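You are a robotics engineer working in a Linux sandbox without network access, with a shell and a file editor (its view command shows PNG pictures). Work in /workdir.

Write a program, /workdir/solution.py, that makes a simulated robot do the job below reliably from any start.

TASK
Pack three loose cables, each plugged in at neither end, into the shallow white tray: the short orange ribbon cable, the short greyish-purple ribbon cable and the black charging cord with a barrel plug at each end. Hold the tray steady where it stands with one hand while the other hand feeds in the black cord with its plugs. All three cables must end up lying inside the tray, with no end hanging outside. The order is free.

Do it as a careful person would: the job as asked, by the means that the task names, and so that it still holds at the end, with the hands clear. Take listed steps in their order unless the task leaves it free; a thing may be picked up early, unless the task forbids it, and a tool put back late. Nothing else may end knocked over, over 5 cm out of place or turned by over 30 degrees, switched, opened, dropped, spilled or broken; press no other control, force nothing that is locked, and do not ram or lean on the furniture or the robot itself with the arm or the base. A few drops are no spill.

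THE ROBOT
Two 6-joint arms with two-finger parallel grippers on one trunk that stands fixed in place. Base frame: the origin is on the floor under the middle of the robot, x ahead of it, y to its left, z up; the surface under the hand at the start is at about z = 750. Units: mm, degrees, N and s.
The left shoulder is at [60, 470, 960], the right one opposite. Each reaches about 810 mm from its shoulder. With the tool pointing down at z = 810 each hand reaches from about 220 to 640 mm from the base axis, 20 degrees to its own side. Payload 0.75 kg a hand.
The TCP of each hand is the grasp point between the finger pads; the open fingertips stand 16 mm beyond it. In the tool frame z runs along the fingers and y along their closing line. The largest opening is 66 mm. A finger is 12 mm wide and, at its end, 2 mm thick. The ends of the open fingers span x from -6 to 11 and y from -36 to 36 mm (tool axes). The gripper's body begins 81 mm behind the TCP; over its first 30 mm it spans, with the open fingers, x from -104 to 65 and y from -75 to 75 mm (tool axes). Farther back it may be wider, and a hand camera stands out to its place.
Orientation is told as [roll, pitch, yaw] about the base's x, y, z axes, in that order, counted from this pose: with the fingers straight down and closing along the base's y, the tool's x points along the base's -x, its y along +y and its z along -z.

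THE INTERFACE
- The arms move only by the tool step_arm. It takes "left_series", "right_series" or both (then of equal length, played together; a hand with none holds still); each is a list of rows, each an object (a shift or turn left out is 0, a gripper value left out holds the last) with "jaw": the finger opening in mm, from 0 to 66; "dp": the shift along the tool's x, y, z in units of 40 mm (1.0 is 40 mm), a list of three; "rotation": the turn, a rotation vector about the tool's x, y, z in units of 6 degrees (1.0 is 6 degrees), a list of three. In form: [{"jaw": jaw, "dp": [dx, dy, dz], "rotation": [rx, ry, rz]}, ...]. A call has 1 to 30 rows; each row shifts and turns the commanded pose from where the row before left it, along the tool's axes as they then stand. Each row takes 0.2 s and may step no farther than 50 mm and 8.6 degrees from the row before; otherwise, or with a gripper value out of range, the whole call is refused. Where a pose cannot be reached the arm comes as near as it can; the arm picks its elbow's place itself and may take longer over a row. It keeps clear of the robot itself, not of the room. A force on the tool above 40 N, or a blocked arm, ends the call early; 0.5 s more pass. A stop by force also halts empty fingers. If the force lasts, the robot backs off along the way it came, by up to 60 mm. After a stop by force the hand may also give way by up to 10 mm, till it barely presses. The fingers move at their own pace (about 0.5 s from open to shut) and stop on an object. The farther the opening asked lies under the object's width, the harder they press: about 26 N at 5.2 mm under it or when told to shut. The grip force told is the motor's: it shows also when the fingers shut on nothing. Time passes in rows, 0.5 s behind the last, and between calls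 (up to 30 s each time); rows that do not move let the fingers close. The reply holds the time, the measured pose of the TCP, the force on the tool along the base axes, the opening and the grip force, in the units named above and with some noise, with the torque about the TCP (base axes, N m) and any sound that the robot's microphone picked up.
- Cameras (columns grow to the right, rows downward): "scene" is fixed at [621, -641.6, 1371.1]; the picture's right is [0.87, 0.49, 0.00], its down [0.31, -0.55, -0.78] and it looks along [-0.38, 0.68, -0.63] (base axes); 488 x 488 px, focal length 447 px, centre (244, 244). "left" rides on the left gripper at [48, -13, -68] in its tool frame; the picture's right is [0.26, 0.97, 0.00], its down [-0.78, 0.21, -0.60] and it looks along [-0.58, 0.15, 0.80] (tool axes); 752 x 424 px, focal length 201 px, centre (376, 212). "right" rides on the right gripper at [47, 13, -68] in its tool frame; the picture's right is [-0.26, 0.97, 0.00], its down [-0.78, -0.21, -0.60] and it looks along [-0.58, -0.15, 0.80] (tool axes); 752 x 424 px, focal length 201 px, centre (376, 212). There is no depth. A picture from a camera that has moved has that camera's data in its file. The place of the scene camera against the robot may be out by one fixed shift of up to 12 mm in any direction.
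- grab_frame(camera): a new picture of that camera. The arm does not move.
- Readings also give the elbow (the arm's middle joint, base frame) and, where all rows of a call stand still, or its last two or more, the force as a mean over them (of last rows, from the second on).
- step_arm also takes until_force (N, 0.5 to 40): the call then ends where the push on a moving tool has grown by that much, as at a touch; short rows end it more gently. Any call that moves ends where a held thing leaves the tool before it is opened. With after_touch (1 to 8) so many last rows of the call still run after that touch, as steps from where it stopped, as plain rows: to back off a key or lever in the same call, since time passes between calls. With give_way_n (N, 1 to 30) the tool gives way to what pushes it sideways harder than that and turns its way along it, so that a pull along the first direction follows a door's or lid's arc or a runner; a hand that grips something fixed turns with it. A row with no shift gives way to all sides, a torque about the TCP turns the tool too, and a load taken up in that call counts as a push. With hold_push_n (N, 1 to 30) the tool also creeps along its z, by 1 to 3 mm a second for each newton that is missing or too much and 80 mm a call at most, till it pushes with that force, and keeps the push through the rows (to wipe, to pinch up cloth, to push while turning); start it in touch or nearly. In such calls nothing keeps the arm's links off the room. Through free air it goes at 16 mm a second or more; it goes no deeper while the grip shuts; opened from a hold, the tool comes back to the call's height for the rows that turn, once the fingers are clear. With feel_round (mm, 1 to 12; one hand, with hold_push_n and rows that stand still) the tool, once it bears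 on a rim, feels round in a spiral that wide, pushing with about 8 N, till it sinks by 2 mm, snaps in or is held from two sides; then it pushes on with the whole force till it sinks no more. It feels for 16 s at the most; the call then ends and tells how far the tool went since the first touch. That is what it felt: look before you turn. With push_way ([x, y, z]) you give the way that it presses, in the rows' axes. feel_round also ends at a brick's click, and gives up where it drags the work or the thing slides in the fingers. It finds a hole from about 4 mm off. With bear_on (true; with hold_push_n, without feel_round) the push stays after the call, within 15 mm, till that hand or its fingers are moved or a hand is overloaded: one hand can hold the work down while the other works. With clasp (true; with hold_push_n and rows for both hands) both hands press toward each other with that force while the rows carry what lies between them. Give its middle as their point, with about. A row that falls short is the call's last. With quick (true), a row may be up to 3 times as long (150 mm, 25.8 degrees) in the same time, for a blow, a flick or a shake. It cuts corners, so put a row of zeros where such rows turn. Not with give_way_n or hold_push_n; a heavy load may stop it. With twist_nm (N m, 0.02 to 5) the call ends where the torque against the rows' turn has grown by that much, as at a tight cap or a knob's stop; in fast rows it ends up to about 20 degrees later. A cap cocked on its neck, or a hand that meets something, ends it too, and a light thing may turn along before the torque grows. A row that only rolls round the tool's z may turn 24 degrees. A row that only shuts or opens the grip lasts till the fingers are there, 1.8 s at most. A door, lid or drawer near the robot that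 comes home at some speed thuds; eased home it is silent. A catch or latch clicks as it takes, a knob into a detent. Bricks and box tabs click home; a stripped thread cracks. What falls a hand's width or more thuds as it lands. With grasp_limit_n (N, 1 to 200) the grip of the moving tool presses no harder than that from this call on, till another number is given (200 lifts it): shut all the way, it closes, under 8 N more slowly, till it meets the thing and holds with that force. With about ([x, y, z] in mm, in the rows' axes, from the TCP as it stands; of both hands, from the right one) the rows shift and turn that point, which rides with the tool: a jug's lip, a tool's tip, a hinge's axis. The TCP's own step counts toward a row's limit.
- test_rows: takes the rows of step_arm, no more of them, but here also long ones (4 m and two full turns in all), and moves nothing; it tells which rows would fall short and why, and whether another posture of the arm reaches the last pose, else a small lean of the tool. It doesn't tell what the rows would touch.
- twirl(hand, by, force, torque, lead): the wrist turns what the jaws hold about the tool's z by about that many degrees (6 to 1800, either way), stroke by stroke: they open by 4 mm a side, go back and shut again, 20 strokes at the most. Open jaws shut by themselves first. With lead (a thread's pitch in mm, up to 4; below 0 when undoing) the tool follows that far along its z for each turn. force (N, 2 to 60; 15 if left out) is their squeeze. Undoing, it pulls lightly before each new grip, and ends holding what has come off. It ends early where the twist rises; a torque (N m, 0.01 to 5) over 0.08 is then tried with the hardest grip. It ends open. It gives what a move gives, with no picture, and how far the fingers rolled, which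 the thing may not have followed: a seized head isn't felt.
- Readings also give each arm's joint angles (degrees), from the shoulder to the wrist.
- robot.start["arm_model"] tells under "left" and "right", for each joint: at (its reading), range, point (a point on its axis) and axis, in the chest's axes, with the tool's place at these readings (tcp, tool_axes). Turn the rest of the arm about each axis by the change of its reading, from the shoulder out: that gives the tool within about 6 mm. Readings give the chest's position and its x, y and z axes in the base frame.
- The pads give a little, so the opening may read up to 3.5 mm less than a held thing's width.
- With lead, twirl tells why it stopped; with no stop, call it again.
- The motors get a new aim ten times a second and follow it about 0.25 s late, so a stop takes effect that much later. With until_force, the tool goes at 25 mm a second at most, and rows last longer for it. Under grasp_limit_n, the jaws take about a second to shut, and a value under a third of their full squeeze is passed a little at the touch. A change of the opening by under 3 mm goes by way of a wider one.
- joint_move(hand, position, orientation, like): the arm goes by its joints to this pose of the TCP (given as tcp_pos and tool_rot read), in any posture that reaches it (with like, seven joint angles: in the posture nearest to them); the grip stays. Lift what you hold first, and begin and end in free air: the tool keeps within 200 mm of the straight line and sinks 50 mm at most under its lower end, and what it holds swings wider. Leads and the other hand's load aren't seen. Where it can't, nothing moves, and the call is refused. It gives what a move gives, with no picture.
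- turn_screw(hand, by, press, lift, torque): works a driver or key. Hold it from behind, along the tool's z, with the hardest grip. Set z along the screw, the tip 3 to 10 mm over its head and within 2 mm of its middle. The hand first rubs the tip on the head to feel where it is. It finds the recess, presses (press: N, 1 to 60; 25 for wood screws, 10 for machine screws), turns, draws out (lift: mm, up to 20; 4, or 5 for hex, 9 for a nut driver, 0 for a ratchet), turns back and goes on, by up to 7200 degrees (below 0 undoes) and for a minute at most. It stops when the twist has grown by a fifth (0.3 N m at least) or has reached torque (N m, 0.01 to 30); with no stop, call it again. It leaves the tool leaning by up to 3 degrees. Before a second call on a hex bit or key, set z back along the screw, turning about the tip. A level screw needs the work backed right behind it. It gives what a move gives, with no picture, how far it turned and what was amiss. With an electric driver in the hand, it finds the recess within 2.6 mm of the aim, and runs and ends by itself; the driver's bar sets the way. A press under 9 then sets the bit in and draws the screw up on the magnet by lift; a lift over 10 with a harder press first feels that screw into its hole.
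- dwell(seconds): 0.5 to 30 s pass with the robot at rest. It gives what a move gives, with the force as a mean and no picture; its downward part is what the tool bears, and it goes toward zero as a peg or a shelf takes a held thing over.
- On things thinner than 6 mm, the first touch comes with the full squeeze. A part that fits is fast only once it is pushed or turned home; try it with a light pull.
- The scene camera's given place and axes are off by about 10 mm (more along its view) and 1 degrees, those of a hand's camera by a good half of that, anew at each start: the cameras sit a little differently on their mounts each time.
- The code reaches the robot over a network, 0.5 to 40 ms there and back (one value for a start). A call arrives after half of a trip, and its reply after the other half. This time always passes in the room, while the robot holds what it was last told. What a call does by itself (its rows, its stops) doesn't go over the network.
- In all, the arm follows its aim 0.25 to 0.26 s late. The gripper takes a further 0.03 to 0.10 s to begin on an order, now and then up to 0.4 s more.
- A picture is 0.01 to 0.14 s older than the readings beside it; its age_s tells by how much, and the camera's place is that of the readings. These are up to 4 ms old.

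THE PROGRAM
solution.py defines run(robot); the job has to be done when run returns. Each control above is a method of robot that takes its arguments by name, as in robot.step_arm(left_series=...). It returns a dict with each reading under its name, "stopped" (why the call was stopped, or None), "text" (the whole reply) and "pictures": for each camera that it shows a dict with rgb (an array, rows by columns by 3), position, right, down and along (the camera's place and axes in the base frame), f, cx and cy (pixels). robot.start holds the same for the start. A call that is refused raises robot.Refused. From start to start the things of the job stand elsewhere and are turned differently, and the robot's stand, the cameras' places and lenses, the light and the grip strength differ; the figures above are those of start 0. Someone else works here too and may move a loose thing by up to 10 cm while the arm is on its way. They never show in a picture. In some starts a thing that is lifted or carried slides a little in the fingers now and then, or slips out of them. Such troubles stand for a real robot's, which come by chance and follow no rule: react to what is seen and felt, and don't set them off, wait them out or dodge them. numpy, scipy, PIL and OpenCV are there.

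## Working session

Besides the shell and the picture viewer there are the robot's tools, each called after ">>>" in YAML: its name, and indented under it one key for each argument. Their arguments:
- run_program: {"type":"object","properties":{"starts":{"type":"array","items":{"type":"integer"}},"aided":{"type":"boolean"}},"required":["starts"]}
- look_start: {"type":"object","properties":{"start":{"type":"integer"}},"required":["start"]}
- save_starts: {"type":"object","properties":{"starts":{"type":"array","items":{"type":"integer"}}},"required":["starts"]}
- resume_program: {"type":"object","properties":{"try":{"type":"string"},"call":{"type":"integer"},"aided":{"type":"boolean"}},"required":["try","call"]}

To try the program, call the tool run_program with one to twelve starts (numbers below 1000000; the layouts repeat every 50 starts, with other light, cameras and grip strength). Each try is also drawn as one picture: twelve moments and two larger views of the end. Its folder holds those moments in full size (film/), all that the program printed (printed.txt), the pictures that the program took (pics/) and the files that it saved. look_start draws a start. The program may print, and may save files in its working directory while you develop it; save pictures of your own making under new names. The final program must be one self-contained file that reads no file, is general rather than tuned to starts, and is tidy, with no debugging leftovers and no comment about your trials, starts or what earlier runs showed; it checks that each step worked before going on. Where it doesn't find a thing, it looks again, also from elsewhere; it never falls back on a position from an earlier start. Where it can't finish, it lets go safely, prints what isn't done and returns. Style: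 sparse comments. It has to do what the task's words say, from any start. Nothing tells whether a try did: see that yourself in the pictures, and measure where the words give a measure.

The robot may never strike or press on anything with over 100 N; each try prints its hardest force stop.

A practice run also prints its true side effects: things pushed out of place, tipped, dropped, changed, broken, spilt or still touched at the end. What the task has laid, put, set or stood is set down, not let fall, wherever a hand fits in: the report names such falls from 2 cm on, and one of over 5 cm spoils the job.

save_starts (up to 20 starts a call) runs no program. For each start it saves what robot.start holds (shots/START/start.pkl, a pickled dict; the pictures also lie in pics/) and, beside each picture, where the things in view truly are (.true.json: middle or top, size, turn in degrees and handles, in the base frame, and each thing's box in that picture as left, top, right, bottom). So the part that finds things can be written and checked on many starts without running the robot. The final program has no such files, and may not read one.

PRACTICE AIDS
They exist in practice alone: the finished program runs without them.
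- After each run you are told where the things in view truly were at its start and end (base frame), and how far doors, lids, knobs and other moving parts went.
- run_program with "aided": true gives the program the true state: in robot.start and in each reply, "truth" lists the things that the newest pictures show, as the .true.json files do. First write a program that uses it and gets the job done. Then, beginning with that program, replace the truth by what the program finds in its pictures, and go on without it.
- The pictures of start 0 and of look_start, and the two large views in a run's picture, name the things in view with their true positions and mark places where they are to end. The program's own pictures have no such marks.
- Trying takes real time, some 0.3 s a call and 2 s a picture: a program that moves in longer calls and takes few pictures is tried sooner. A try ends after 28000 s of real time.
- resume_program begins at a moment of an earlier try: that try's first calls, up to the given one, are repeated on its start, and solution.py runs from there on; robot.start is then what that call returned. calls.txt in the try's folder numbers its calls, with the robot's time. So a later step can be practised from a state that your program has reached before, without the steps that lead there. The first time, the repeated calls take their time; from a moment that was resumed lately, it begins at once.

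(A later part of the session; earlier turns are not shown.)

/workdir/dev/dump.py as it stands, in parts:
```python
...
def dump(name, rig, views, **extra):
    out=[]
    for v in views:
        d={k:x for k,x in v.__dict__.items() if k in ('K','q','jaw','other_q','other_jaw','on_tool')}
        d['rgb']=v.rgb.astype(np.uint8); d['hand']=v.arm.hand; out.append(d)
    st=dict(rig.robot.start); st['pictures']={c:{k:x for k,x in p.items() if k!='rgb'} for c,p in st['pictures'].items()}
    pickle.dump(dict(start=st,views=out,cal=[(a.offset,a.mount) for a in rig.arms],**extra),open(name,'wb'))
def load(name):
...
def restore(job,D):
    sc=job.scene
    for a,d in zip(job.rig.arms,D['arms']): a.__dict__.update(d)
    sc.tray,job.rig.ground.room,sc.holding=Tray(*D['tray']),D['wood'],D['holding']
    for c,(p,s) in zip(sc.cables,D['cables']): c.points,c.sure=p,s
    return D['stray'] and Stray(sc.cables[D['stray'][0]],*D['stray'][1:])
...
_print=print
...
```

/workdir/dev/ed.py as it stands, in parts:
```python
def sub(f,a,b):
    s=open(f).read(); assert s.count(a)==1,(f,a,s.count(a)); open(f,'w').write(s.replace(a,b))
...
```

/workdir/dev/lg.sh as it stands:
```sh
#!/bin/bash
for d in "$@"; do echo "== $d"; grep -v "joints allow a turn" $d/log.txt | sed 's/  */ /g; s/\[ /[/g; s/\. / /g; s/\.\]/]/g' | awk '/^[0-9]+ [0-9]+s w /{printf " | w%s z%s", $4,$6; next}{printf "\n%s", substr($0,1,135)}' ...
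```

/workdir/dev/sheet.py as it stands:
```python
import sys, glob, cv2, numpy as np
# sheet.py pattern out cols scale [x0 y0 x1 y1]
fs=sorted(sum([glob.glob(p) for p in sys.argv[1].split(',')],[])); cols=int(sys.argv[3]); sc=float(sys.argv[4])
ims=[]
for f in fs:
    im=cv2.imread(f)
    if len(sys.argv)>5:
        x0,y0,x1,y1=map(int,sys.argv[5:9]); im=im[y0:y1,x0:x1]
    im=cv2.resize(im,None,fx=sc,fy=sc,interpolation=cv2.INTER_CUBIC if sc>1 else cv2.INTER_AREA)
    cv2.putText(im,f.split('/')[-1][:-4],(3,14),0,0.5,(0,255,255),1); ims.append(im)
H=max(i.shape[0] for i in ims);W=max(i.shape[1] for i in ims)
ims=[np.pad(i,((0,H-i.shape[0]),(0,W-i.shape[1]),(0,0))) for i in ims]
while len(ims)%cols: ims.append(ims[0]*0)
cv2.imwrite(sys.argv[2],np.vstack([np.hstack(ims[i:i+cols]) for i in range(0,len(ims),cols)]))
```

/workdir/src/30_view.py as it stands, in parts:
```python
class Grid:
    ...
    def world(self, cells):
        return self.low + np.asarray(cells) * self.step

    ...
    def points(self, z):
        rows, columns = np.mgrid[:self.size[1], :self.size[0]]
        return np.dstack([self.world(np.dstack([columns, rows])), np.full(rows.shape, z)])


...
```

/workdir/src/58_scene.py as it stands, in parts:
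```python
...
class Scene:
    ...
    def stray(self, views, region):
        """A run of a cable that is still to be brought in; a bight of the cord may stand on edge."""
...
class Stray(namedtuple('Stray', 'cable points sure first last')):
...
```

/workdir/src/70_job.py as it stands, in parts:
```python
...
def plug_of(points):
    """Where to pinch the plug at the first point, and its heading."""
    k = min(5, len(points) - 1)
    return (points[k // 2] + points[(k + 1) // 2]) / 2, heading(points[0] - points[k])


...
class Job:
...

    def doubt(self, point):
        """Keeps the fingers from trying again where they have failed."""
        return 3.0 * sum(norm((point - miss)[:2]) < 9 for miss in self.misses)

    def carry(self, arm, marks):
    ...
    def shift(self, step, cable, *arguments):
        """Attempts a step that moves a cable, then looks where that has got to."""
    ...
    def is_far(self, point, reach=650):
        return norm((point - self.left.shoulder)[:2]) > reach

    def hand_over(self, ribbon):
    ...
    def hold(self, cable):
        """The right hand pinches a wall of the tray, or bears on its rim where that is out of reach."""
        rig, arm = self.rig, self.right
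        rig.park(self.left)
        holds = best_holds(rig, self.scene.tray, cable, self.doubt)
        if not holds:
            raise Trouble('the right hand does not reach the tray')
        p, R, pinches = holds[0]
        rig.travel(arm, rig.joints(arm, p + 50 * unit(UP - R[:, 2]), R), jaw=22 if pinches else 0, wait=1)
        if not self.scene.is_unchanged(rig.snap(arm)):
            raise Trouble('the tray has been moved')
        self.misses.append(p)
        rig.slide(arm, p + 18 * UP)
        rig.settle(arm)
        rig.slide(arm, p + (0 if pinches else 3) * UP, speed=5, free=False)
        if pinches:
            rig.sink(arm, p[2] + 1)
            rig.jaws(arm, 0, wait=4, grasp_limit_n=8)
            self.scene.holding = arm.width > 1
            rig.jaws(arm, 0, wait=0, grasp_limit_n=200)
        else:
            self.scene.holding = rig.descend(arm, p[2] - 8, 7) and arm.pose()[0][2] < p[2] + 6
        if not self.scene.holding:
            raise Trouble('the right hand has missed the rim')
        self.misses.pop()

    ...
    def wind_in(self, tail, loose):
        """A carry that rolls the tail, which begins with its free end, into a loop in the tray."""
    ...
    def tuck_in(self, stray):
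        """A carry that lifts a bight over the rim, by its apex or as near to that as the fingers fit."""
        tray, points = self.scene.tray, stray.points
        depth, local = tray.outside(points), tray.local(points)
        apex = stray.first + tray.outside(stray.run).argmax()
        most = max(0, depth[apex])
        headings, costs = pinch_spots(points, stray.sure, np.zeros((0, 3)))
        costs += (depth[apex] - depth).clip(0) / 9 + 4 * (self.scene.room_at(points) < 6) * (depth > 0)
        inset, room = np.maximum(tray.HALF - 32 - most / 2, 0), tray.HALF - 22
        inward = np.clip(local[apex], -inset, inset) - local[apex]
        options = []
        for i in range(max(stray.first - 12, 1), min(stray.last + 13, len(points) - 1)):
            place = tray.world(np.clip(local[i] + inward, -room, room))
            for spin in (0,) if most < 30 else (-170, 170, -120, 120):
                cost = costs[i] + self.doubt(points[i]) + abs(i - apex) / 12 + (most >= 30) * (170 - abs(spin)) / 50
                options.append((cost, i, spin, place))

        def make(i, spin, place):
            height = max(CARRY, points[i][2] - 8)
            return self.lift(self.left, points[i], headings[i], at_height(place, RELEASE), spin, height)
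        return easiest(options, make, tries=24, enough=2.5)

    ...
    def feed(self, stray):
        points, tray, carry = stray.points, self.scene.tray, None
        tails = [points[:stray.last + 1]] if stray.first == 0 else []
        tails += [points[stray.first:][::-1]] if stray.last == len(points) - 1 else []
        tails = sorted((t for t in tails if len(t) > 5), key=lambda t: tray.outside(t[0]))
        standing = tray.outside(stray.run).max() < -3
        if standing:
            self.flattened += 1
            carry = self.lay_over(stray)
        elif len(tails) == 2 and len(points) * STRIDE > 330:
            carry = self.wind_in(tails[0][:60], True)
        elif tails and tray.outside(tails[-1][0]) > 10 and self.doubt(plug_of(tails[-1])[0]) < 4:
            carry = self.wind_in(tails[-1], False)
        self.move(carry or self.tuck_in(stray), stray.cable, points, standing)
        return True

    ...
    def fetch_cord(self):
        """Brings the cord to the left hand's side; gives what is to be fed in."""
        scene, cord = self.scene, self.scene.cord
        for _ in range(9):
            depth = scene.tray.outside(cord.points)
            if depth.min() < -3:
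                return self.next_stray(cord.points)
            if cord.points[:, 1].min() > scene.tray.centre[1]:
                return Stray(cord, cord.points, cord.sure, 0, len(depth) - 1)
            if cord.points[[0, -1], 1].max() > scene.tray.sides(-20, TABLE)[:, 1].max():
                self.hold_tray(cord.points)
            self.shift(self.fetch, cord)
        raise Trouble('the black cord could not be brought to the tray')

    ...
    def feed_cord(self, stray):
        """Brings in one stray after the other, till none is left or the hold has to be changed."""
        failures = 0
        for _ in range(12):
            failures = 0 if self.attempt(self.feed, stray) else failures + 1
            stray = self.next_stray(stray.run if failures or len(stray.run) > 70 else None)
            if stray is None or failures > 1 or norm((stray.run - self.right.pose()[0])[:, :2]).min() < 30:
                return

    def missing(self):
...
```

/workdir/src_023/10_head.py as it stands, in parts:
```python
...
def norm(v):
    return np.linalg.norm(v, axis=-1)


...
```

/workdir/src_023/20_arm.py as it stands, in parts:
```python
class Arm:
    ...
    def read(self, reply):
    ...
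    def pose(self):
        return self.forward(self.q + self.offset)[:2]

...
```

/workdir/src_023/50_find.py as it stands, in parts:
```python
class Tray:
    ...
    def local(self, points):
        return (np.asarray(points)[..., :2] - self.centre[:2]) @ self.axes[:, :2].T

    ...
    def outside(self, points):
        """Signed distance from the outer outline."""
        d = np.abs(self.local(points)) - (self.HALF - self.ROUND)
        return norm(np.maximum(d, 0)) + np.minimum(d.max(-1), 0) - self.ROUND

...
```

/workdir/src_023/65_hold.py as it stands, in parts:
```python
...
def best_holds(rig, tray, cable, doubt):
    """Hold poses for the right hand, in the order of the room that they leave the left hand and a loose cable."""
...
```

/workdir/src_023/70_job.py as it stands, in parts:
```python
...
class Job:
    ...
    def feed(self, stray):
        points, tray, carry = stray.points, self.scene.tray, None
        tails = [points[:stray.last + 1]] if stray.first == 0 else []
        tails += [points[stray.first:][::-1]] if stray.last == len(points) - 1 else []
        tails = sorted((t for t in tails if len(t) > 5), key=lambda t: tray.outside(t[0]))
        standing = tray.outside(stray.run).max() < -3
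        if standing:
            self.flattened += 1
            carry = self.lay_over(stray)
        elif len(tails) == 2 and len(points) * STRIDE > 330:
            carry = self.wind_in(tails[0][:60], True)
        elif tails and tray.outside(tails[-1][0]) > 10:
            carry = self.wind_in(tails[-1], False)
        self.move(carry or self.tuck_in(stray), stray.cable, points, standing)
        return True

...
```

View /workdir/v/t/m00.png

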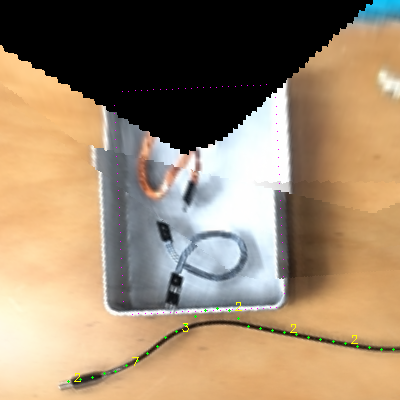

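```bash
cd /workdir; cat > /tmp/e7.py <<'E'
exec(open('dev/ed.py').read())
sub('src/70_job.py','''            if depth.min() < -3:
''','''            if (depth < -10).sum() > 3:
''')
sub('src/70_job.py','''        return norm((point - self.left.shoulder)[:2]) > reach
''','''        return norm((point - self.left.shoulder)[..., :2]) > reach
''')
sub('src/70_job.py','''        apex = stray.first + tray.outside(stray.run).argmax()
''','''        apex = stray.first + (tray.outside(stray.run) - 500 * self.is_far(stray.run, 620)).argmax()
''')
sub('src/70_job.py','''        costs += (depth[apex] - depth).clip(0) / 9 + 4 *''','''        costs += np.abs(depth[apex] - depth) / 9 + 4 *''')
sub('src/70_job.py','''min(stray.last + 13, len(points) - 1)):
            place = tray.world(np.clip(local[i] + inward''','''min(stray.last + 13, len(points) - 1), 1 + len(stray.run) // 50):
            place = tray.world(np.clip(local[i] + inward''')
sub('src/70_job.py','''        elif tails and tray.outside(tails[-1][0]) > 10 and self.doubt(plug_of(tails[-1])[0]) < 4:
            carry = self.wind_in(tails[-1], False)
''','''        elif tails and tray.outside(tails[-1][0]) > 10:
            plug = plug_of(tails[-1])[0]
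            carry = None if self.is_far(plug) or self.doubt(plug) > 4 else self.wind_in(tails[-1], False)
''')
E
python3 /tmp/e7.py; cat > /tmp/t6.py <<'E'
import sys,glob
exec(''.join(open(f).read() for f in sorted(glob.glob('/workdir/src/*.py')))+open('/workdir/dev/dump.py').read())
for f in sys.argv[1:]:
    D=pickle.load(open(f,'rb'))
    class R: start=D['start']
    job=Job(R); s=restore(job,D)
    def move(c,*a): _print(f[-30:],s.first,s.last,len(s.points),None if c is None else ('%.1f'%c.cost,c.points[0],c.points[-1],c.yaws[0],c.yaws[-1]-c.yaws[0],c.leans[0],c.leans[-1],len(c.points)),'%.0fs'%(time.time()-t))
    job.move=move; t=time.time(); job.feed(s)
E
python3 /tmp/t6.py runs/025_start70/stage_{425,524,600,620,673}_feed.pkl
```

```text
025_start70/stage_425_feed.pkl 39 105 106 ('19.6', array([374.9, -68.8, 750. ]), array([384.8,  99.4, 764. ]), np.float64(80.38198055448915), np.float64(-170.0), array([-21.,   7.]), array([-7.,  7.]), 16) 6s
025_start70/stage_524_feed.pkl 39 106 107 ('5.6', array([393.2,  58.3, 765.3]), array([400.4, 138.9, 764. ]), np.float64(84.86210680858032), np.float64(-170.0), array([ 0., 42.]), array([0., 7.]), 15) 5s
025_start70/stage_600_feed.pkl 39 107 108 ('7.3', array([392.2,  60.4, 765.5]), array([399.2, 140.6, 764. ]), np.float64(84.35254888720411), np.float64(-170.00000000000003), array([ 0., 42.]), array([ 0., 14.]), 15) 5s
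025_start70/stage_620_feed.pkl 0 80 81 None 5s
025_start70/stage_673_feed.pkl 39 107 108 ('13.5', array([387.5,  31.8, 757.6]), array([392.9, 141.4, 764. ]), np.float64(80.72485783083611), np.float64(-170.0), array([21., 28.]), array([ 0., 14.]), 15) 4s
```

```bash
cd /workdir; cat > /tmp/e8.py <<'E'
exec(open('dev/ed.py').read())
sub('src/70_job.py','''    def doubt(self, point):
        """Keeps the fingers from trying again where they have failed."""
        return 3.0 * sum(norm((point - miss)[:2]) < 9 for miss in self.misses)
''','''    def doubt(self, point, radius=9):
        """Keeps the fingers from trying again where they have failed."""
        return 3.0 * sum(norm((point - miss)[:2]) < radius for miss in self.misses)
''')
sub('src/70_job.py','best_holds(rig, self.scene.tray, cable, self.doubt)','best_holds(rig, self.scene.tray, cable, lambda point: self.doubt(point, 35))')
sub('src/70_job.py','''            if stray is None or failures > 1 or norm((stray.run - self.right.pose()[0])[:, :2]).min() < 30:
                return
''','''            held = self.right.pose()[0]
            if failures > 1:
                self.misses.append(held)
            if stray is None or failures > 1 or norm((stray.run - held)[:, :2]).min() < 30:
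                return
''')
E
python3 /tmp/e8.py; cat > /tmp/early.py <<'E'
_fc=Job.fetch_cord
def early(self):
    sc,cord=self.scene,self.scene.cord
    for _ in range(4):
        if (sc.tray.outside(cord.points)<-10).sum()>3: break
        if cord.points[[0,-1],1].max()>sc.tray.centre[1]+30: return Stray(cord,cord.points,cord.sure,0,len(cord.points)-1)
        self.shift(self.fetch,cord)
    return _fc(self)
Job.fetch_cord=early
E
sh dev/mk.sh /tmp/early.py; awk 'length>120' src/*.py;  N=40 dev/lg.sh runs/025_start{84,53,57,61,76}
```

```text
== runs/025_start84

25 38s m00 NOT WHOLE orange 84
37 91s stow purple l cost 0.0 [387.7 385.4 750 ] [371.1 192.7] yaw 269 +30 [0 0] [0 0] | w0.4 z-0.8
62 148s stow orange l cost 0.2 [340.1 -2.9 750 ] [338.6 123.9] yaw 70 +0 [0 7] [0 7] | w0.0 z-1.6
87 208s fetch black r cost 0.0 [458.1 -168.7 750 ] [300 0] yaw 28 -75 [0 0] [0 0] | w5.1 z-1.2
114 273s fetch black l cost 4.0 [302.7 -4.3 750 ] [230.7 250.1] yaw 329 -59 [0 0] [21 0] | w5.3 z-1.3
146 342s hold [388.7 98.7 768.5] w 2.1 lean 56
146 342s fetch black l cost 5.6 [228.3 241.4 750 ] [270 652.9] yaw 108 -18 [14 0] [7 0] | w5.5 z1.5
172 389s wind_in black l cost 6.4 [261.4 268 750 ] [345.4 168.7] yaw 134 -325 [7 7] [0 7] | w5.5 z1.0
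200 463s TEXT left hand out of reach, approached as far as the arm can: row 18 (row 18: the arm would meet the robot's body; short by 6
212 498s m07 black 0..65/108 out222 h22 tray [336.9 148.9] 84
212 498s wind_in black l cost 0.3 [294.8 440.9 750 ] [313.2 138.2] yaw 296 +178 [0 0] [0 7] | w5.5 z-0.5
239 562s m08 black 61..98/99 out52 h21 tray [337.4 148.7] 84
239 562s wind_in black l cost 1.8 [287.9 246.9 752.5] [348.5 144 ] yaw -129 +196 [7 14] [7 14]
246 593s Setback: the fingers have missed their grip
270 648s m09 black 53..94/95 out48 h23 tray [337.3 148.6] 84
270 648s wind_in black l cost 7.6 [367 247.3 756.9] [331.1 162.3] yaw 117 +268 [-21 0] [-7 7] | w0.8 z-1.0
299 722s m10 black 73..100/103 out40 h25 tray [337.2 148.1] 84
299 722s tuck_in black l cost 2.0 [245.2 159.2 759.7] [336.2 149.6] yaw -122 +170 [14 14] [0 7] | w2.0 z-1.7
327 789s m11 no stray tray [337.1 148.7] 84
345 837s m12 no stray tray [337.1 146.6] 84
345 837s All three cables lie in the tray.
== runs/025_start53

26 69s stow purple l cost 0.0 [484.4 374.5 750 ] [403.7 100.5] yaw 25 +0 [0 0] [0 0] | w0.9 z2.5
51 129s hand_over orange r cost 0.6 [419.5 -6 750 ] [300 -30] yaw 60 +0 [-7 -14] [-7 -7] | w0.0 z4.1
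77 182s stow orange l cost 0.7 [316.1 -30.5 750 ] [428.9 104.3] yaw -5 +30 [-7 0] [-7 0] | w1.1 z1.2
105 246s fetch black r cost 1.4 [480.7 -49.9 750 ] [400 -10.1] yaw 280 +53 [0 -14] [-7 -7] | w5.1 z2.8
131 304s fetch black l cost 0.8 [404.4 -10.4 750 ] [283.5 193.5] yaw 330 -60 [-14 7] [0 0] | w5.1 z1.9
156 350s m04 NOT WHOLE black 432
170 398s hold [482 69.7 769.2] w 1.8 lean 55
170 398s fetch black l cost 0.2 [284.5 201.3 750 ] [300 611.7] yaw 84 +6 [0 0] [0 0] | w5.2 z1.1
197 445s wind_in black l cost 6.0 [307.2 218.1 750 ] [424.3 124.8] yaw 89 -301 [0 7] [-7 0] | w5.3 z1.0
236 555s m07 black 0..72/89 out228 h23 tray [413.2 108.1] 171
236 555s wind_in black l cost 1.1 [348.4 391 750 ] [394.4 90.1] yaw 288 +206 [0 0] [-7 21] | w5.6 z1.5
265 628s m08 black 36..85/111 out45 h23 tray [413.2 107.6] 171
265 628s tuck_in black l cost 0.6 [345.1 216.6 750 ] [393 111.3] yaw 10 -170 [0 0] [-7 7] | w2.5 z1.1
295 707s m09 black 70..82/111 out9 h26 tray [413.5 107.8] 171
295 707s tuck_in black l cost 1.4 [417.7 150.8 764.9] [410.9 105.2] yaw 96 +0 [0 -7] [0 14]
302 732s Setback: the fingers have missed their grip
320 770s m10 black 62..71/72 out11 h22 tray [413.2 107.9] 171
320 770s tuck_in black l cost 1.2 [370 160.5 764.5] [362.7 113.2] yaw 76 +0 [0 -14] [0 -7] | w1.5 z-0.4
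347 831s m11 no stray tray [413.4 108 ] 171
365 879s m12 no stray tray [408 106.4] 170
365 879s All three cables lie in the tray.
== runs/025_start57

26 70s stow purple l cost 0.0 [387.5 332.2 750 ] [327.8 154.2] yaw 84 -30 [0 0] [0 0] | w0.3 z1.8
51 116s untangle orange l cost 1.3 [373 -61.1 750 ] [373 -61.1] yaw 171 +0 [-21 7] [-21 7] | w0.0 z0.9
63 138s untangle black r cost 3.4 [324 -179.6 750 ] [320 -583.3] yaw 293 +156 [14 -28] [0 0] | w4.9 z3.3
107 240s hand_over orange r cost 0.1 [401 -52.3 760.6] [340 10] yaw 98 +0 [0 -7] [0 -7] | w0.0 z0.4
132 288s stow orange l cost 0.4 [314.2 34.8 759 ] [254.3 146.4] yaw 349 -90 [0 0] [7 0] | w0.1 z-1.2
156 350s fetch black r cost 0.4 [357 -187.5 750 ] [400 0] yaw 61 +16 [0 0] [0 -14] | w4.9 z1.7
183 401s fetch black l cost 0.6 [401.4 -0.1 750 ] [408.2 256.1] yaw 75 +15 [0 14] [0 7] | w5.6 z2.5
219 469s hold [287.1 131.1 774.3] w 0.4 lean 55
219 469s fetch black l cost 0.2 [410.8 250 750 ] [300 667.2] yaw 81 +9 [0 0] [0 0] | w5.3 z1.6
244 520s m07 NOT WHOLE black 432
250 536s wind_in black l cost 24.0 [339.2 270.8 750 ] [262.4 179.6] yaw -110 +325 [0 0] [-7 28] | w5.8 z1.6
289 642s m09 black 0..69/114 out220 h23 tray [276.9 165.5] 18
289 642s wind_in black l cost 3.9 [282.9 446.8 750 ] [260.1 145.7] yaw 242 +258 [0 0] [7 21] | w5.4 z1.1
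331 767s m10 black 0..16/39 out44 h34 tray [277.7 164.4] 18
331 767s wind_in black l cost 7.3 [201.1 235 776.5] [266 161.7] yaw 322 +141 [28 -14] [7 21] | w1.8 z-2.0
366 875s m11 orange 30..33/34 out1 h26 tray [277.6 163.1] 18
384 926s m12 orange 28..30/32 out-2 h26 tray [276.7 157.7] 19
394 954s hold [348.2 146 775.8] w 0.7 lean 55
394 954s tuck_in orange l cost 3.1 [285.1 129.5 757 ] [275.6 157.8] yaw 93 +0 [0 21] [0 7] | w2.6 z0.6
420 1003s m13 black 94..105/118 out-26 h29 tray [278.4 162.6] 20
420 1003s lay_over black l cost 0.2 [253.2 172.3 771 ] [248.5 188.9] yaw 196 +0 [0 0] [0 0] | w1.0 z0.2
451 1079s m14 no stray tray [279.5 161.9] 20
468 1127s m15 no stray tray [277.3 157.6] 18
468 1127s All three cables lie in the tray.
== runs/025_start61

25 37s m00 NOT WHOLE black 72
36 88s m01 NOT WHOLE black None
47 111s m02 NOT WHOLE black 76
58 147s m03 NOT WHOLE black None
69 176s m04 NOT WHOLE black 264
89 250s stow purple l cost 0.0 [428.6 329.5 750 ] [370.4 67.4] yaw -142 +0 [0 0] [0 0] | w0.5 z-0.4
112 301s hand_over orange r cost 0.0 [379.4 -87.8 750 ] [260 -30] yaw -43 +0 [0 0] [0 0] | w0.0 z0.1
136 352s stow orange l cost 1.5 [252.1 -21.8 750 ] [426.1 49.1] yaw -58 +90 [7 0] [-7 0] | w1.5 z1.7
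161 410s fetch black r cost 0.0 [333.8 -249.8 750 ] [300 -34.7] yaw 162 -63 [0 0] [0 0] | w5.5 z0.1
191 482s fetch black l cost 1.0 [306 -49.3 750 ] [262.7 154.6] yaw 298 -28 [-7 7] [7 0] | w5.4 z1.4
220 534s m10 NOT WHOLE black 412
234 577s hold [461.7 48.6 768.9] w 2.0 lean 55
234 577s fetch black l cost 1.0 [265.4 162.7 750 ] [300 580] yaw 99 -9 [7 0] [0 0] | w5.4 z1.3
260 623s wind_in black l cost 6.3 [280.7 174 750 ] [398.5 93.2] yaw 108 -319 [0 7] [-7 7] | w5.7 z0.6
296 720s m13 black 0..66/103 out243 h22 tray [388.1 77.8] 178
296 720s wind_in black l cost 4.6 [350.3 368.1 750 ] [402.8 56.4] yaw 114 -260 [0 0] [0 28] | w5.5 z0.1
325 798s m14 black 34..76/117 out56 h21 tray [388.1 76.5] 178
325 798s tuck_in black l cost 1.6 [426.1 186.5 750 ] [403 76] yaw 350 -170 [0 0] [-14 7] | w1.8 z-0.2
352 861s m15 black 55..85/112 out-7 h51 tray [388.4 76.9] 178
352 861s lay_over black l cost 2.1 [408 53.3 791.9] [397.3 41.8] yaw 137 +0 [-21 14] [-21 14] | w1.9 z-0.7
388 924s m16 no stray tray [388.3 75.8] 179
406 976s m17 no stray tray [386.6 74.9] 178
406 976s All three cables lie in the tray.
== runs/025_start76

26 70s stow purple l cost 0.0 [367.8 399.4 750 ] [301.1 118.2] yaw -160 -30 [0 0] [0 0] | w0.6 z-0.2
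49 115s stow orange l cost 0.3 [330.3 -4.5 750 ] [260.1 194.2] yaw -139 -30 [0 0] [0 0] | w1.4 z-1.2
77 178s fetch black r cost 0.4 [446.2 -156.9 750 ] [400 0] yaw 62 -135 [0 0] [0 -14] | w5.5 z-0.8
102 230s fetch black l cost 0.5 [398.4 -4.9 750 ] [390.6 249.4] yaw 296 -26 [-7 7] [0 7] | w5.7 z-0.4
142 308s hold [288.3 94.1 772.3] w 0.0 lean 55
142 308s fetch black l cost 0.0 [389.7 234 750 ] [330 652.8] yaw 98 -8 [0 0] [0 0] | w5.6 z-0.5
166 359s wind_in black l cost 12.5 [354 321.2 750 ] [274.4 168 ] yaw -84 +282 [0 7] [7 42] | w5.8 z-1.1
204 473s m05 black 0..61/107 out144 h23 tray [282.9 154.7] 97
204 473s wind_in black l cost 1.4 [285 367.5 750 ] [307.1 152.8] yaw 72 -166 [0 0] [0 28] | w5.6 z-0.9
232 541s m06 black 24..41/90 out12 h28 tray [282 154.3] 97
232 541s tuck_in black l cost 1.5 [265.6 240.4 770.5] [271.3 190.1] yaw 5 +0 [0 0] [0 0] | w2.2 z-0.4
258 604s m07 black 25..35/88 out-23 h28 tray [282 153.9] 96
258 604s lay_over black l cost 0.0 [285.9 202.8 770.5] [289.8 189 ] yaw -164 +0 [0 0] [0 0] | w1.7 z-2.4
293 686s m08 no stray tray [282.2 154.2] 96
311 743s m09 no stray tray [280.1 147.4] 96
311 743s All three cables lie in the tray.
```

>>> run_program:
  starts: [53,76,11]
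  aided: true

```text
start 53: the program ran to its end; ended at 1074 s after 441 calls; force stops 0; side effects: none; picture: runs/026_start53/film.png
truly, at the start (base frame, mm): rainbow jumper ribbon middle [443.0, -11.0, 757.0]; cube tray middle [412.0, 105.0, 760.0], turned -9.0 degrees; purple jumper ribbon middle [469.0, 387.0, 754.0]; barrel plug middle [479.0, -45.0, 753.0], turned 93.0 degrees; barrel plug middle [295.0, -240.0, 753.0], turned -114.0 degrees; spare power lead middle [399.0, -146.0, 753.0]; rainbow ribbon connector middle [460.0, -29.0, 751.0], turned -89.0 degrees; rainbow ribbon plug middle [460.0, 23.0, 751.0], turned 179.0 degrees; purple ribbon connector middle [453.0, 357.0, 754.0], turned -90.0 degrees; purple ribbon plug middle [453.0, 413.0, 754.0], turned 180.0 degrees; white ribbon connector middle [596.0, 234.0, 753.0], turned -85.0 degrees; white jumper ribbon middle [598.0, 309.0, 771.0]; wired breadboard middle [641.0, 338.0, 756.0], turned -89.0 degrees; grey jumper wire middle [664.0, 378.0, 792.0]; navy jumper ribbon middle [680.0, 359.0, 792.0]; green craft mat middle [672.0, 314.0, 751.0], turned -89.0 degrees
truly, at the end (base frame, mm): rainbow jumper ribbon middle [454.0, 89.0, 761.0]; cube tray middle [414.0, 104.0, 760.0], turned -11.0 degrees; purple jumper ribbon middle [395.0, 110.0, 756.0]; barrel plug middle [402.0, 88.0, 758.0], turned -48.0 degrees; barrel plug middle [357.0, 87.0, 757.0], turned -135.0 degrees; purple ribbon plug middle [371.0, 127.0, 758.0], turned -155.0 degrees; white jumper ribbon middle [598.0, 309.0, 771.0]; spare power lead middle [423.0, 99.0, 763.0]; rainbow ribbon connector middle [468.0, 120.0, 756.0], turned -5.0 degrees; white ribbon connector middle [596.0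, 234.0, 753.0], turned -85.0 degrees; wired breadboard middle [641.0, 338.0, 756.0], turned -89.0 degrees; purple ribbon connector middle [401.0, 75.0, 760.0], turned -52.0 degrees; controller board middle [646.0, 392.0, 760.0], turned 91.0 degrees; navy jumper ribbon middle [680.0, 359.0, 792.0]; rainbow ribbon plug middle [412.0, 60.0, 757.0], turned -83.0 degrees; violet jumper ribbon middle [693.0, 344.0, 784.0]
truly, parts that move: number pad send key slides from 0 (shut) to 1 (open) mm: -0 at the start, -0 to -0 on the way, -0 at the end; number pad delete key slides from 0 (shut) to 1 (open) mm: -0 at the start, -0 to -0 on the way, -0 at the end
Setback: stopped in row 2 (left hand): the held thing left the tool; the commanded pose is now the measured one
All three cables lie in the tray.

start 76: the program ran to its end; ended at 1747 s after 615 calls; force stops 0; side effects: none; picture: runs/026_start76/film.png
truly, at the start (base frame, mm): rainbow jumper ribbon middle [346.0, -16.0, 756.0]; cube tray middle [285.0, 147.0, 760.0], turned -84.0 degrees; purple jumper ribbon middle [369.0, 387.0, 754.0]; barrel plug middle [447.0, -165.0, 753.0], turned -115.0 degrees; barrel plug middle [358.0, -350.0, 753.0], turned -100.0 degrees; white ribbon connector middle [496.0, 233.0, 753.0], turned -85.0 degrees; white jumper ribbon middle [498.0, 308.0, 771.0]; rainbow ribbon plug middle [360.0, 23.0, 751.0], turned 179.0 degrees; spare power lead middle [404.0, -178.0, 754.0]; purple ribbon connector middle [353.0, 357.0, 754.0], turned -90.0 degrees; rainbow ribbon connector middle [360.0, -29.0, 751.0], turned -90.0 degrees; navy ribbon plug middle [503.0, 361.0, 768.0], turned -89.0 degrees; violet ribbon plug middle [510.0, 356.0, 768.0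], turned -89.0 degrees; white ribbon plug middle [521.0, 359.0, 768.0], turned -89.0 degrees; short capacitor middle [542.0, 353.0, 768.0], turned -89.0 degrees; wired breadboard middle [541.0, 338.0, 756.0], turned -89.0 degrees
truly, at the end (base frame, mm): rainbow jumper ribbon middle [265.0, 156.0, 760.0]; cube tray middle [287.0, 135.0, 760.0], turned -84.0 degrees; purple jumper ribbon middle [318.0, 110.0, 758.0]; barrel plug middle [255.0, 121.0, 758.0], turned 130.0 degrees; barrel plug middle [380.0, -122.0, 753.0], turned -77.0 degrees; navy ribbon plug middle [503.0, 361.0, 768.0], turned -89.0 degrees; white jumper ribbon middle [498.0, 308.0, 771.0]; violet ribbon plug middle [510.0, 356.0, 768.0], turned -89.0 degrees; white ribbon plug middle [521.0, 359.0, 768.0], turned -89.0 degrees; short capacitor middle [542.0, 353.0, 768.0], turned -89.0 degrees; grey jumper wire middle [564.0, 378.0, 792.0]; rainbow ribbon plug middle [273.0, 196.0, 755.0], turned -174.0 degrees; medium capacitor middle [552.0, 360.0, 769.0], turned -89.0 degrees; wired breadboard middle [541.0, 338.0, 756.0], turned -89.0 degrees; controller board middle [546.0, 392.0, 760.0], turned 91.0 degrees; navy jumper ribbon middle [580.0, 359.0, 792.0]
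truly, parts that move: number pad send key slides from 0 (shut) to 1 (open) mm: -0 at the start, -0 to -0 on the way, -0 at the end; number pad delete key slides from 0 (shut) to 1 (open) mm: -0 at the start, -0 to -0 on the way, -0 at the end
Setback: there is no way to take hold of the black cord
Setback: there is no way to take hold of the black cord
Setback: no clear way for the right hand
Setback: something has been moved
Setback: there is no way to take hold of the black cord
Setback: the fingers have missed their grip
Setback: no clear way for the right hand
Setback: something has been moved
Setback: something has been moved
Setback: the fingers have missed their grip
Setback: the fingers have missed their grip
Setback: no clear way for the right hand
Setback: something has been moved
Setback: there is no way to take hold of the black cord
Not wholly lying in the tray: the black cord

start 11: the program ran to its end; ended at 1022 s after 395 calls; force stops 0; side effects: none; picture: runs/026_start11/film.png
truly, at the start (base frame, mm): rainbow jumper ribbon middle [399.0, -68.0, 755.0]; cube tray middle [391.0, 70.0, 760.0], turned 177.0 degrees; purple jumper ribbon middle [419.0, 337.0, 754.0]; barrel plug middle [513.0, -216.0, 753.0], turned 173.0 degrees; barrel plug middle [327.0, -251.0, 753.0], turned 162.0 degrees; rainbow ribbon plug middle [409.0, -26.0, 751.0], turned -179.0 degrees; purple ribbon connector middle [403.0, 307.0, 754.0], turned -90.0 degrees; rainbow ribbon connector middle [411.0, -79.0, 751.0], turned -90.0 degrees; white ribbon connector middle [546.0, 183.0, 753.0], turned -85.0 degrees; white jumper ribbon middle [548.0, 258.0, 771.0]; spare power lead middle [482.0, -290.0, 753.0]; short capacitor middle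 [592.0, 302.0, 768.0], turned -89.0 degrees; wired breadboard middle [591.0, 288.0, 756.0], turned -89.0 degrees; medium capacitor middle [602.0, 310.0, 769.0], turned -89.0 degrees; grey jumper wire middle [614.0, 328.0, 792.0]; navy jumper ribbon middle [630.0, 309.0, 792.0]
truly, at the end (base frame, mm): rainbow jumper ribbon middle [424.0, 64.0, 759.0]; cube tray middle [388.0, 67.0, 760.0], turned 177.0 degrees; purple jumper ribbon middle [338.0, 90.0, 757.0]; barrel plug middle [387.0, 53.0, 758.0], turned -43.0 degrees; barrel plug middle [409.0, 93.0, 758.0], turned -167.0 degrees; navy ribbon plug middle [553.0, 311.0, 768.0], turned -89.0 degrees; white jumper ribbon middle [548.0, 258.0, 771.0]; white ribbon plug middle [571.0, 309.0, 768.0], turned -89.0 degrees; short capacitor middle [592.0, 302.0, 768.0], turned -89.0 degrees; grey jumper wire middle [614.0, 328.0, 792.0]; controller board middle [596.0, 342.0, 760.0], turned 91.0 degrees; medium capacitor middle [602.0, 310.0, 769.0], turned -89.0 degrees; laptop down key middle [582.0, 501.0, 768.0], slid to -0.0 (shut 0.0, open 1.0); laptop right key middle [590.0, 484.0, 768.0], slid to -0.0 (shut 0.0, open 1.0); purple ribbon plug middle [321.0, 114.0, 758.0], turned 180.0 degrees; wired breadboard middle [591.0, 288.0, 756.0], turned -89.0 degrees
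truly, parts that move: laptop down key slides from 0 (shut) to 1 (open) mm: -0 at the start, -0 to -0 on the way, -0 at the end; laptop right key slides from 0 (shut) to 1 (open) mm: -0 at the start, -0 to -0 on the way, -0 at the end
All three cables lie in the tray.
```

```bash
cd /workdir; N=70 dev/lg.sh runs/026_start{76,53,11}; python3 dev/sheet.py 'runs/026_start76/m*.png' v/s.png 6 0.7
```

```text
== runs/026_start76

1 28s stow purple l cost 0.0 [367.8 399.4 750 ] [301.1 118.2] yaw -160 -30 [0 0] [0 0] | w0.5 z-1.6
24 77s stow orange l cost 0.3 [330.3 -4.5 750 ] [260.1 194.1] yaw -139 -30 [0 0] [0 0] | w1.7 z-0.4
47 137s fetch black r cost 0.4 [446.2 -156.9 750 ] [400 0] yaw 62 -135 [0 0] [0 -14] | w5.5 z-0.9
72 190s fetch black l cost 0.5 [396.4 -2.9 750 ] [390.5 249.5] yaw 294 -24 [-7 7] [0 7] | w5.5 z-0.4
106 264s hold [288.4 93.4 772 ] w 0.0 lean 54
106 264s wind_in black l cost 6.6 [390.7 241.9 750 ] [259.7 148.8] yaw 87 +0 [0 7] [7 7] | w5.3 z-0.2
147 370s m04 black 36..84/85 out181 h29 tray [282.5 154.2] 97
147 370s Setback: there is no way to take hold of the black cord
167 438s m05 black 36..84/85 out182 h29 tray [282.1 154.3] 96
167 438s Setback: there is no way to take hold of the black cord
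187 504s m06 black 37..85/86 out182 h29 tray [282 153.8] 97
189 522s TEXT right hand out of reach, approached as far as the arm can: row 3 (row 3: the arm would meet the other arm; short by 7.0 m
189 522s Setback: no clear way for the right hand
196 536s hold [341.3 114.4 766.9] w 2.5 lean 55
196 536s wind_in black l cost 5.0 [390.7 241.9 750 ] [260.8 154.7] yaw 87 +0 [0 7] [7 7]
198 541s Setback: something has been moved
212 568s m07 black 24..31/32 out-27 h38 tray [281.6 150 ] 98
212 568s lay_over black l cost 3.5 [271.6 104.7 779.5] [264.2 94.8] yaw 143 +0 [-14 7] [-7 7] | w2.4 z-0.2
251 650s m08 no stray tray [280.7 150 ] 98
277 730s m09 black 59..104/105 out174 h23 tray [281.3 147.7] 98
286 756s hold [238.8 85.1 777 ] w 0.0 lean 59
286 756s Setback: there is no way to take hold of the black cord
306 802s m10 black 51..106/107 out210 h24 tray [282 148] 98
306 802s tuck_in black l cost 10.1 [336.3 56.8 765.7] [254.9 197.8] yaw 82 -170 [7 42] [7 7]
313 830s Setback: the fingers have missed their grip
336 872s m11 black 47..105/106 out219 h23 tray [282 148.6] 98
338 887s Setback: no clear way for the right hand
346 902s hold [342.6 113 769.3] w 2.4 lean 51
346 902s wind_in black l cost 5.2 [390.7 241.9 750 ] [260.7 149.5] yaw 87 +0 [0 7] [7 7]
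348 907s Setback: something has been moved
363 937s m12 no stray tray [282.8 148.2] 98
397 1046s m13 black 48..104/105 out210 h23 tray [280.9 144.5] 96
406 1079s hold [340 105.8 764.4] w 2.2 lean 55
406 1079s tuck_in black l cost 14.4 [311.7 99.8 761 ] [242.8 193.9] yaw -46 -170 [-7 42] [7 -7]
408 1086s Setback: something has been moved
431 1158s m14 no stray tray [280.9 138.8] 97
458 1241s m15 black 51..104/105 out197 h23 tray [279.7 136.7] 97
464 1262s hold [262.3 60 760.2] w 2.4 lean 5
464 1262s tuck_in black l cost 16.3 [373.3 -65.1 750 ] [279.7 136.7] yaw -70 +120 [-7 14] [35 28]
467 1276s TEXT left hand out of reach, approached as far as the arm can: row 3 (row 3: the arm would meet the other arm; short by 5.0 m
468 1276s TEXT left hand out of reach, approached as far as the arm can: row 2 (row 2: the arm would meet the other arm; short by 4.0 m
471 1280s Setback: the fingers have missed their grip
491 1326s m16 black 53..105/106 out194 h23 tray [280.6 135.2] 97
491 1326s tuck_in black l cost 15.3 [368.7 -54.3 750 ] [276.5 142 ] yaw -58 +120 [-7 14] [28 35]
494 1355s TEXT left hand out of reach, approached as far as the arm can: row 3 (row 3: the arm would meet the other arm; short by 9.0 m
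495 1356s TEXT left hand out of reach, approached as far as the arm can: row 2 (row 2: the arm would meet the other arm; short by 3.0 m
498 1359s Setback: the fingers have missed their grip
518 1409s m17 black 52..106/107 out197 h23 tray [281.3 135.1] 96
521 1430s Setback: no clear way for the right hand
530 1451s hold [336.9 141.2 769.7] w 2.2 lean 55
530 1451s wind_in black l cost 3.7 [390.7 241.9 750 ] [260.1 136.1] yaw 87 +0 [0 7] [7 21]
532 1459s Setback: something has been moved
559 1540s m18 black 0..40/41 out200 h4 tray [283.5 136.6] 97
559 1540s Setback: there is no way to take hold of the black cord
586 1637s m19 black 0..40/41 out200 h4 tray [283.8 136.1] 96
613 1725s m20 black 53..105/106 out194 h26 tray [283.6 135.9] 96
613 1725s Not wholly lying in the tray: the black cord
== runs/026_start53

1 29s stow purple l cost 0.0 [484.4 374.5 750 ] [403.7 100.5] yaw 25 +0 [0 0] [0 0] | w1.2 z2.8
25 88s hand_over orange r cost 0.6 [419.5 -6 750 ] [300 -30] yaw 60 +0 [-7 -14] [-7 -7] | w0.1 z2.4
51 142s stow orange l cost 0.4 [302.2 -26.5 750 ] [434.2 87.1] yaw 42 +60 [7 7] [0 7]
60 156s Setback: stopped in row 2 (left hand): the held thing left the tool; the commanded pose is now the measured one
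84 215s hand_over orange r cost 0.0 [308 -57.2 750 ] [300 -30] yaw 72 +0 [0 0] [0 0] | w0.4 z1.8
110 272s stow orange l cost 0.9 [316.8 -22.2 750 ] [448.7 76.3] yaw 184 +180 [0 0] [0 7] | w0.2 z0.7
136 337s fetch black r cost 1.4 [480.7 -49.9 750 ] [400 -9.6] yaw 280 +53 [0 -14] [-7 -7] | w4.9 z2.7
165 386s m05 NOT WHOLE black 432
182 452s fetch black l cost 0.7 [402.2 -8.3 750 ] [283.5 193.7] yaw 328 -58 [-7 7] [0 0] | w5.2 z1.6
208 499s m07 NOT WHOLE black 432
223 547s hold [484.9 68.8 769.1] w 1.8 lean 55
223 547s wind_in black l cost 6.0 [280 182.7 750 ] [399.8 90.5] yaw 266 +235 [0 7] [0 21] | w5.5 z1.5
262 654s m09 black 46..112/113 out227 h23 tray [416.9 107.2] 170
262 654s tuck_in black l cost 9.0 [336.4 -79.9 750 ] [418.1 110.9] yaw 80 -170 [-7 14] [-14 14] | w2.1 z2.7
292 734s m10 black 0..5/63 out3 h28 tray [417.3 107.3] 170
292 734s tuck_in black l cost 2.9 [467.2 89.3 755.3] [473.3 125.1] yaw 109 +0 [-7 21] [-7 14] | w2.8 z0.8
321 804s m11 orange 0..7/35 out3 h32 tray [416.8 107.3] 170
321 804s tuck_in orange l cost 0.7 [448.8 160.3 773.5] [442.8 124.9] yaw 167 +0 [-7 7] [-7 7] | w0.0 z-1.6
350 866s m12 black 29..53/108 out-5 h53 tray [417.1 106.9] 170
350 866s lay_over black l cost 1.4 [410.5 68.6 794.5] [453.1 91.8] yaw 119 +0 [-14 21] [-14 21] | w2.4 z1.1
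385 935s m13 black 50..60/115 out-35 h32 tray [416.8 107.1] 170
385 935s lay_over black l cost 0.5 [438 95.9 773.5] [439.6 97 ] yaw 125 +0 [-7 14] [-7 14] | w1.7 z-2.0
422 1002s m14 no stray tray [417.8 107.1] 170
440 1052s m15 no stray tray [414.6 105.6] 169
440 1052s All three cables lie in the tray.
== runs/026_start11

1 28s stow purple l cost 0.0 [414 350.4 750 ] [356 100.5] yaw -171 +0 [0 0] [0 0] | w0.2 z-0.1
23 83s hand_over orange r cost 0.2 [384.8 -52.7 750 ] [260 -30] yaw 64 +0 [0 0] [7 0] | w0.0 z-0.3
49 139s stow orange l cost 1.4 [253.6 -37.9 750 ] [403.2 74 ] yaw 67 +0 [14 14] [0 7] | w0.0 z2.1
74 188s m02 NOT WHOLE orange None
86 222s stow orange l cost 1.1 [249.6 -33.1 750 ] [403.3 73.9] yaw 57 +0 [14 14] [7 7] | w0.0 z1.4
109 266s m04 NOT WHOLE orange None
121 308s stow orange l cost 0.4 [258.8 -25.1 750 ] [402.7 66 ] yaw -130 +60 [7 7] [0 7] | w0.0 z2.0
149 370s fetch black r cost 0.0 [332.3 -249 750 ] [300 -35.3] yaw 160 -61 [0 0] [0 0] | w5.2 z-0.2
173 427s m07 NOT WHOLE black 424
181 460s fetch black l cost 1.0 [302.7 -39.7 750 ] [262 153.9] yaw 300 -30 [0 7] [7 0] | w5.0 z1.3
207 510s m09 NOT WHOLE black 436
221 556s hold [460.6 45.6 767.1] w 2.0 lean 55
221 556s wind_in black l cost 5.0 [267.3 153.6 750 ] [371 60.2] yaw 280 +212 [7 0] [0 21] | w5.3 z1.2
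258 646s m11 black 0..66/107 out185 h21 tray [386.2 74.1] -1
258 646s tuck_in black l cost 12.8 [397.5 24.4 764.7] [399.5 106.8] yaw 91 -170 [0 49] [-7 21] | w2.3 z-0.1
294 768s m12 black 0..41/79 out101 h23 tray [386.7 73.6] -1
294 768s tuck_in black l cost 15.2 [367.5 -10.5 761.3] [375.1 106.8] yaw 275 -170 [-7 35] [-28 7] | w2.4 z0.3
321 835s m13 black 23..29/30 out13 h22 tray [386.8 74.4] -1
321 835s tuck_in black l cost 2.2 [351.4 37.4 762.3] [352.6 89 ] yaw -45 +0 [-21 14] [-14 7] | w2.0 z0.1
347 893s m14 purple 31..38/39 out3 h38 tray [386.7 73.9] -1
347 893s tuck_in purple l cost 0.0 [309.2 88.9 779.5] [345.4 88 ] yaw -102 +0 [0 0] [0 0] | w0.0 z-0.7
376 955s m15 no stray tray [386.3 74 ] -1
394 999s m16 no stray tray [383.7 71.7] -2
394 999s All three cables lie in the tray.
```

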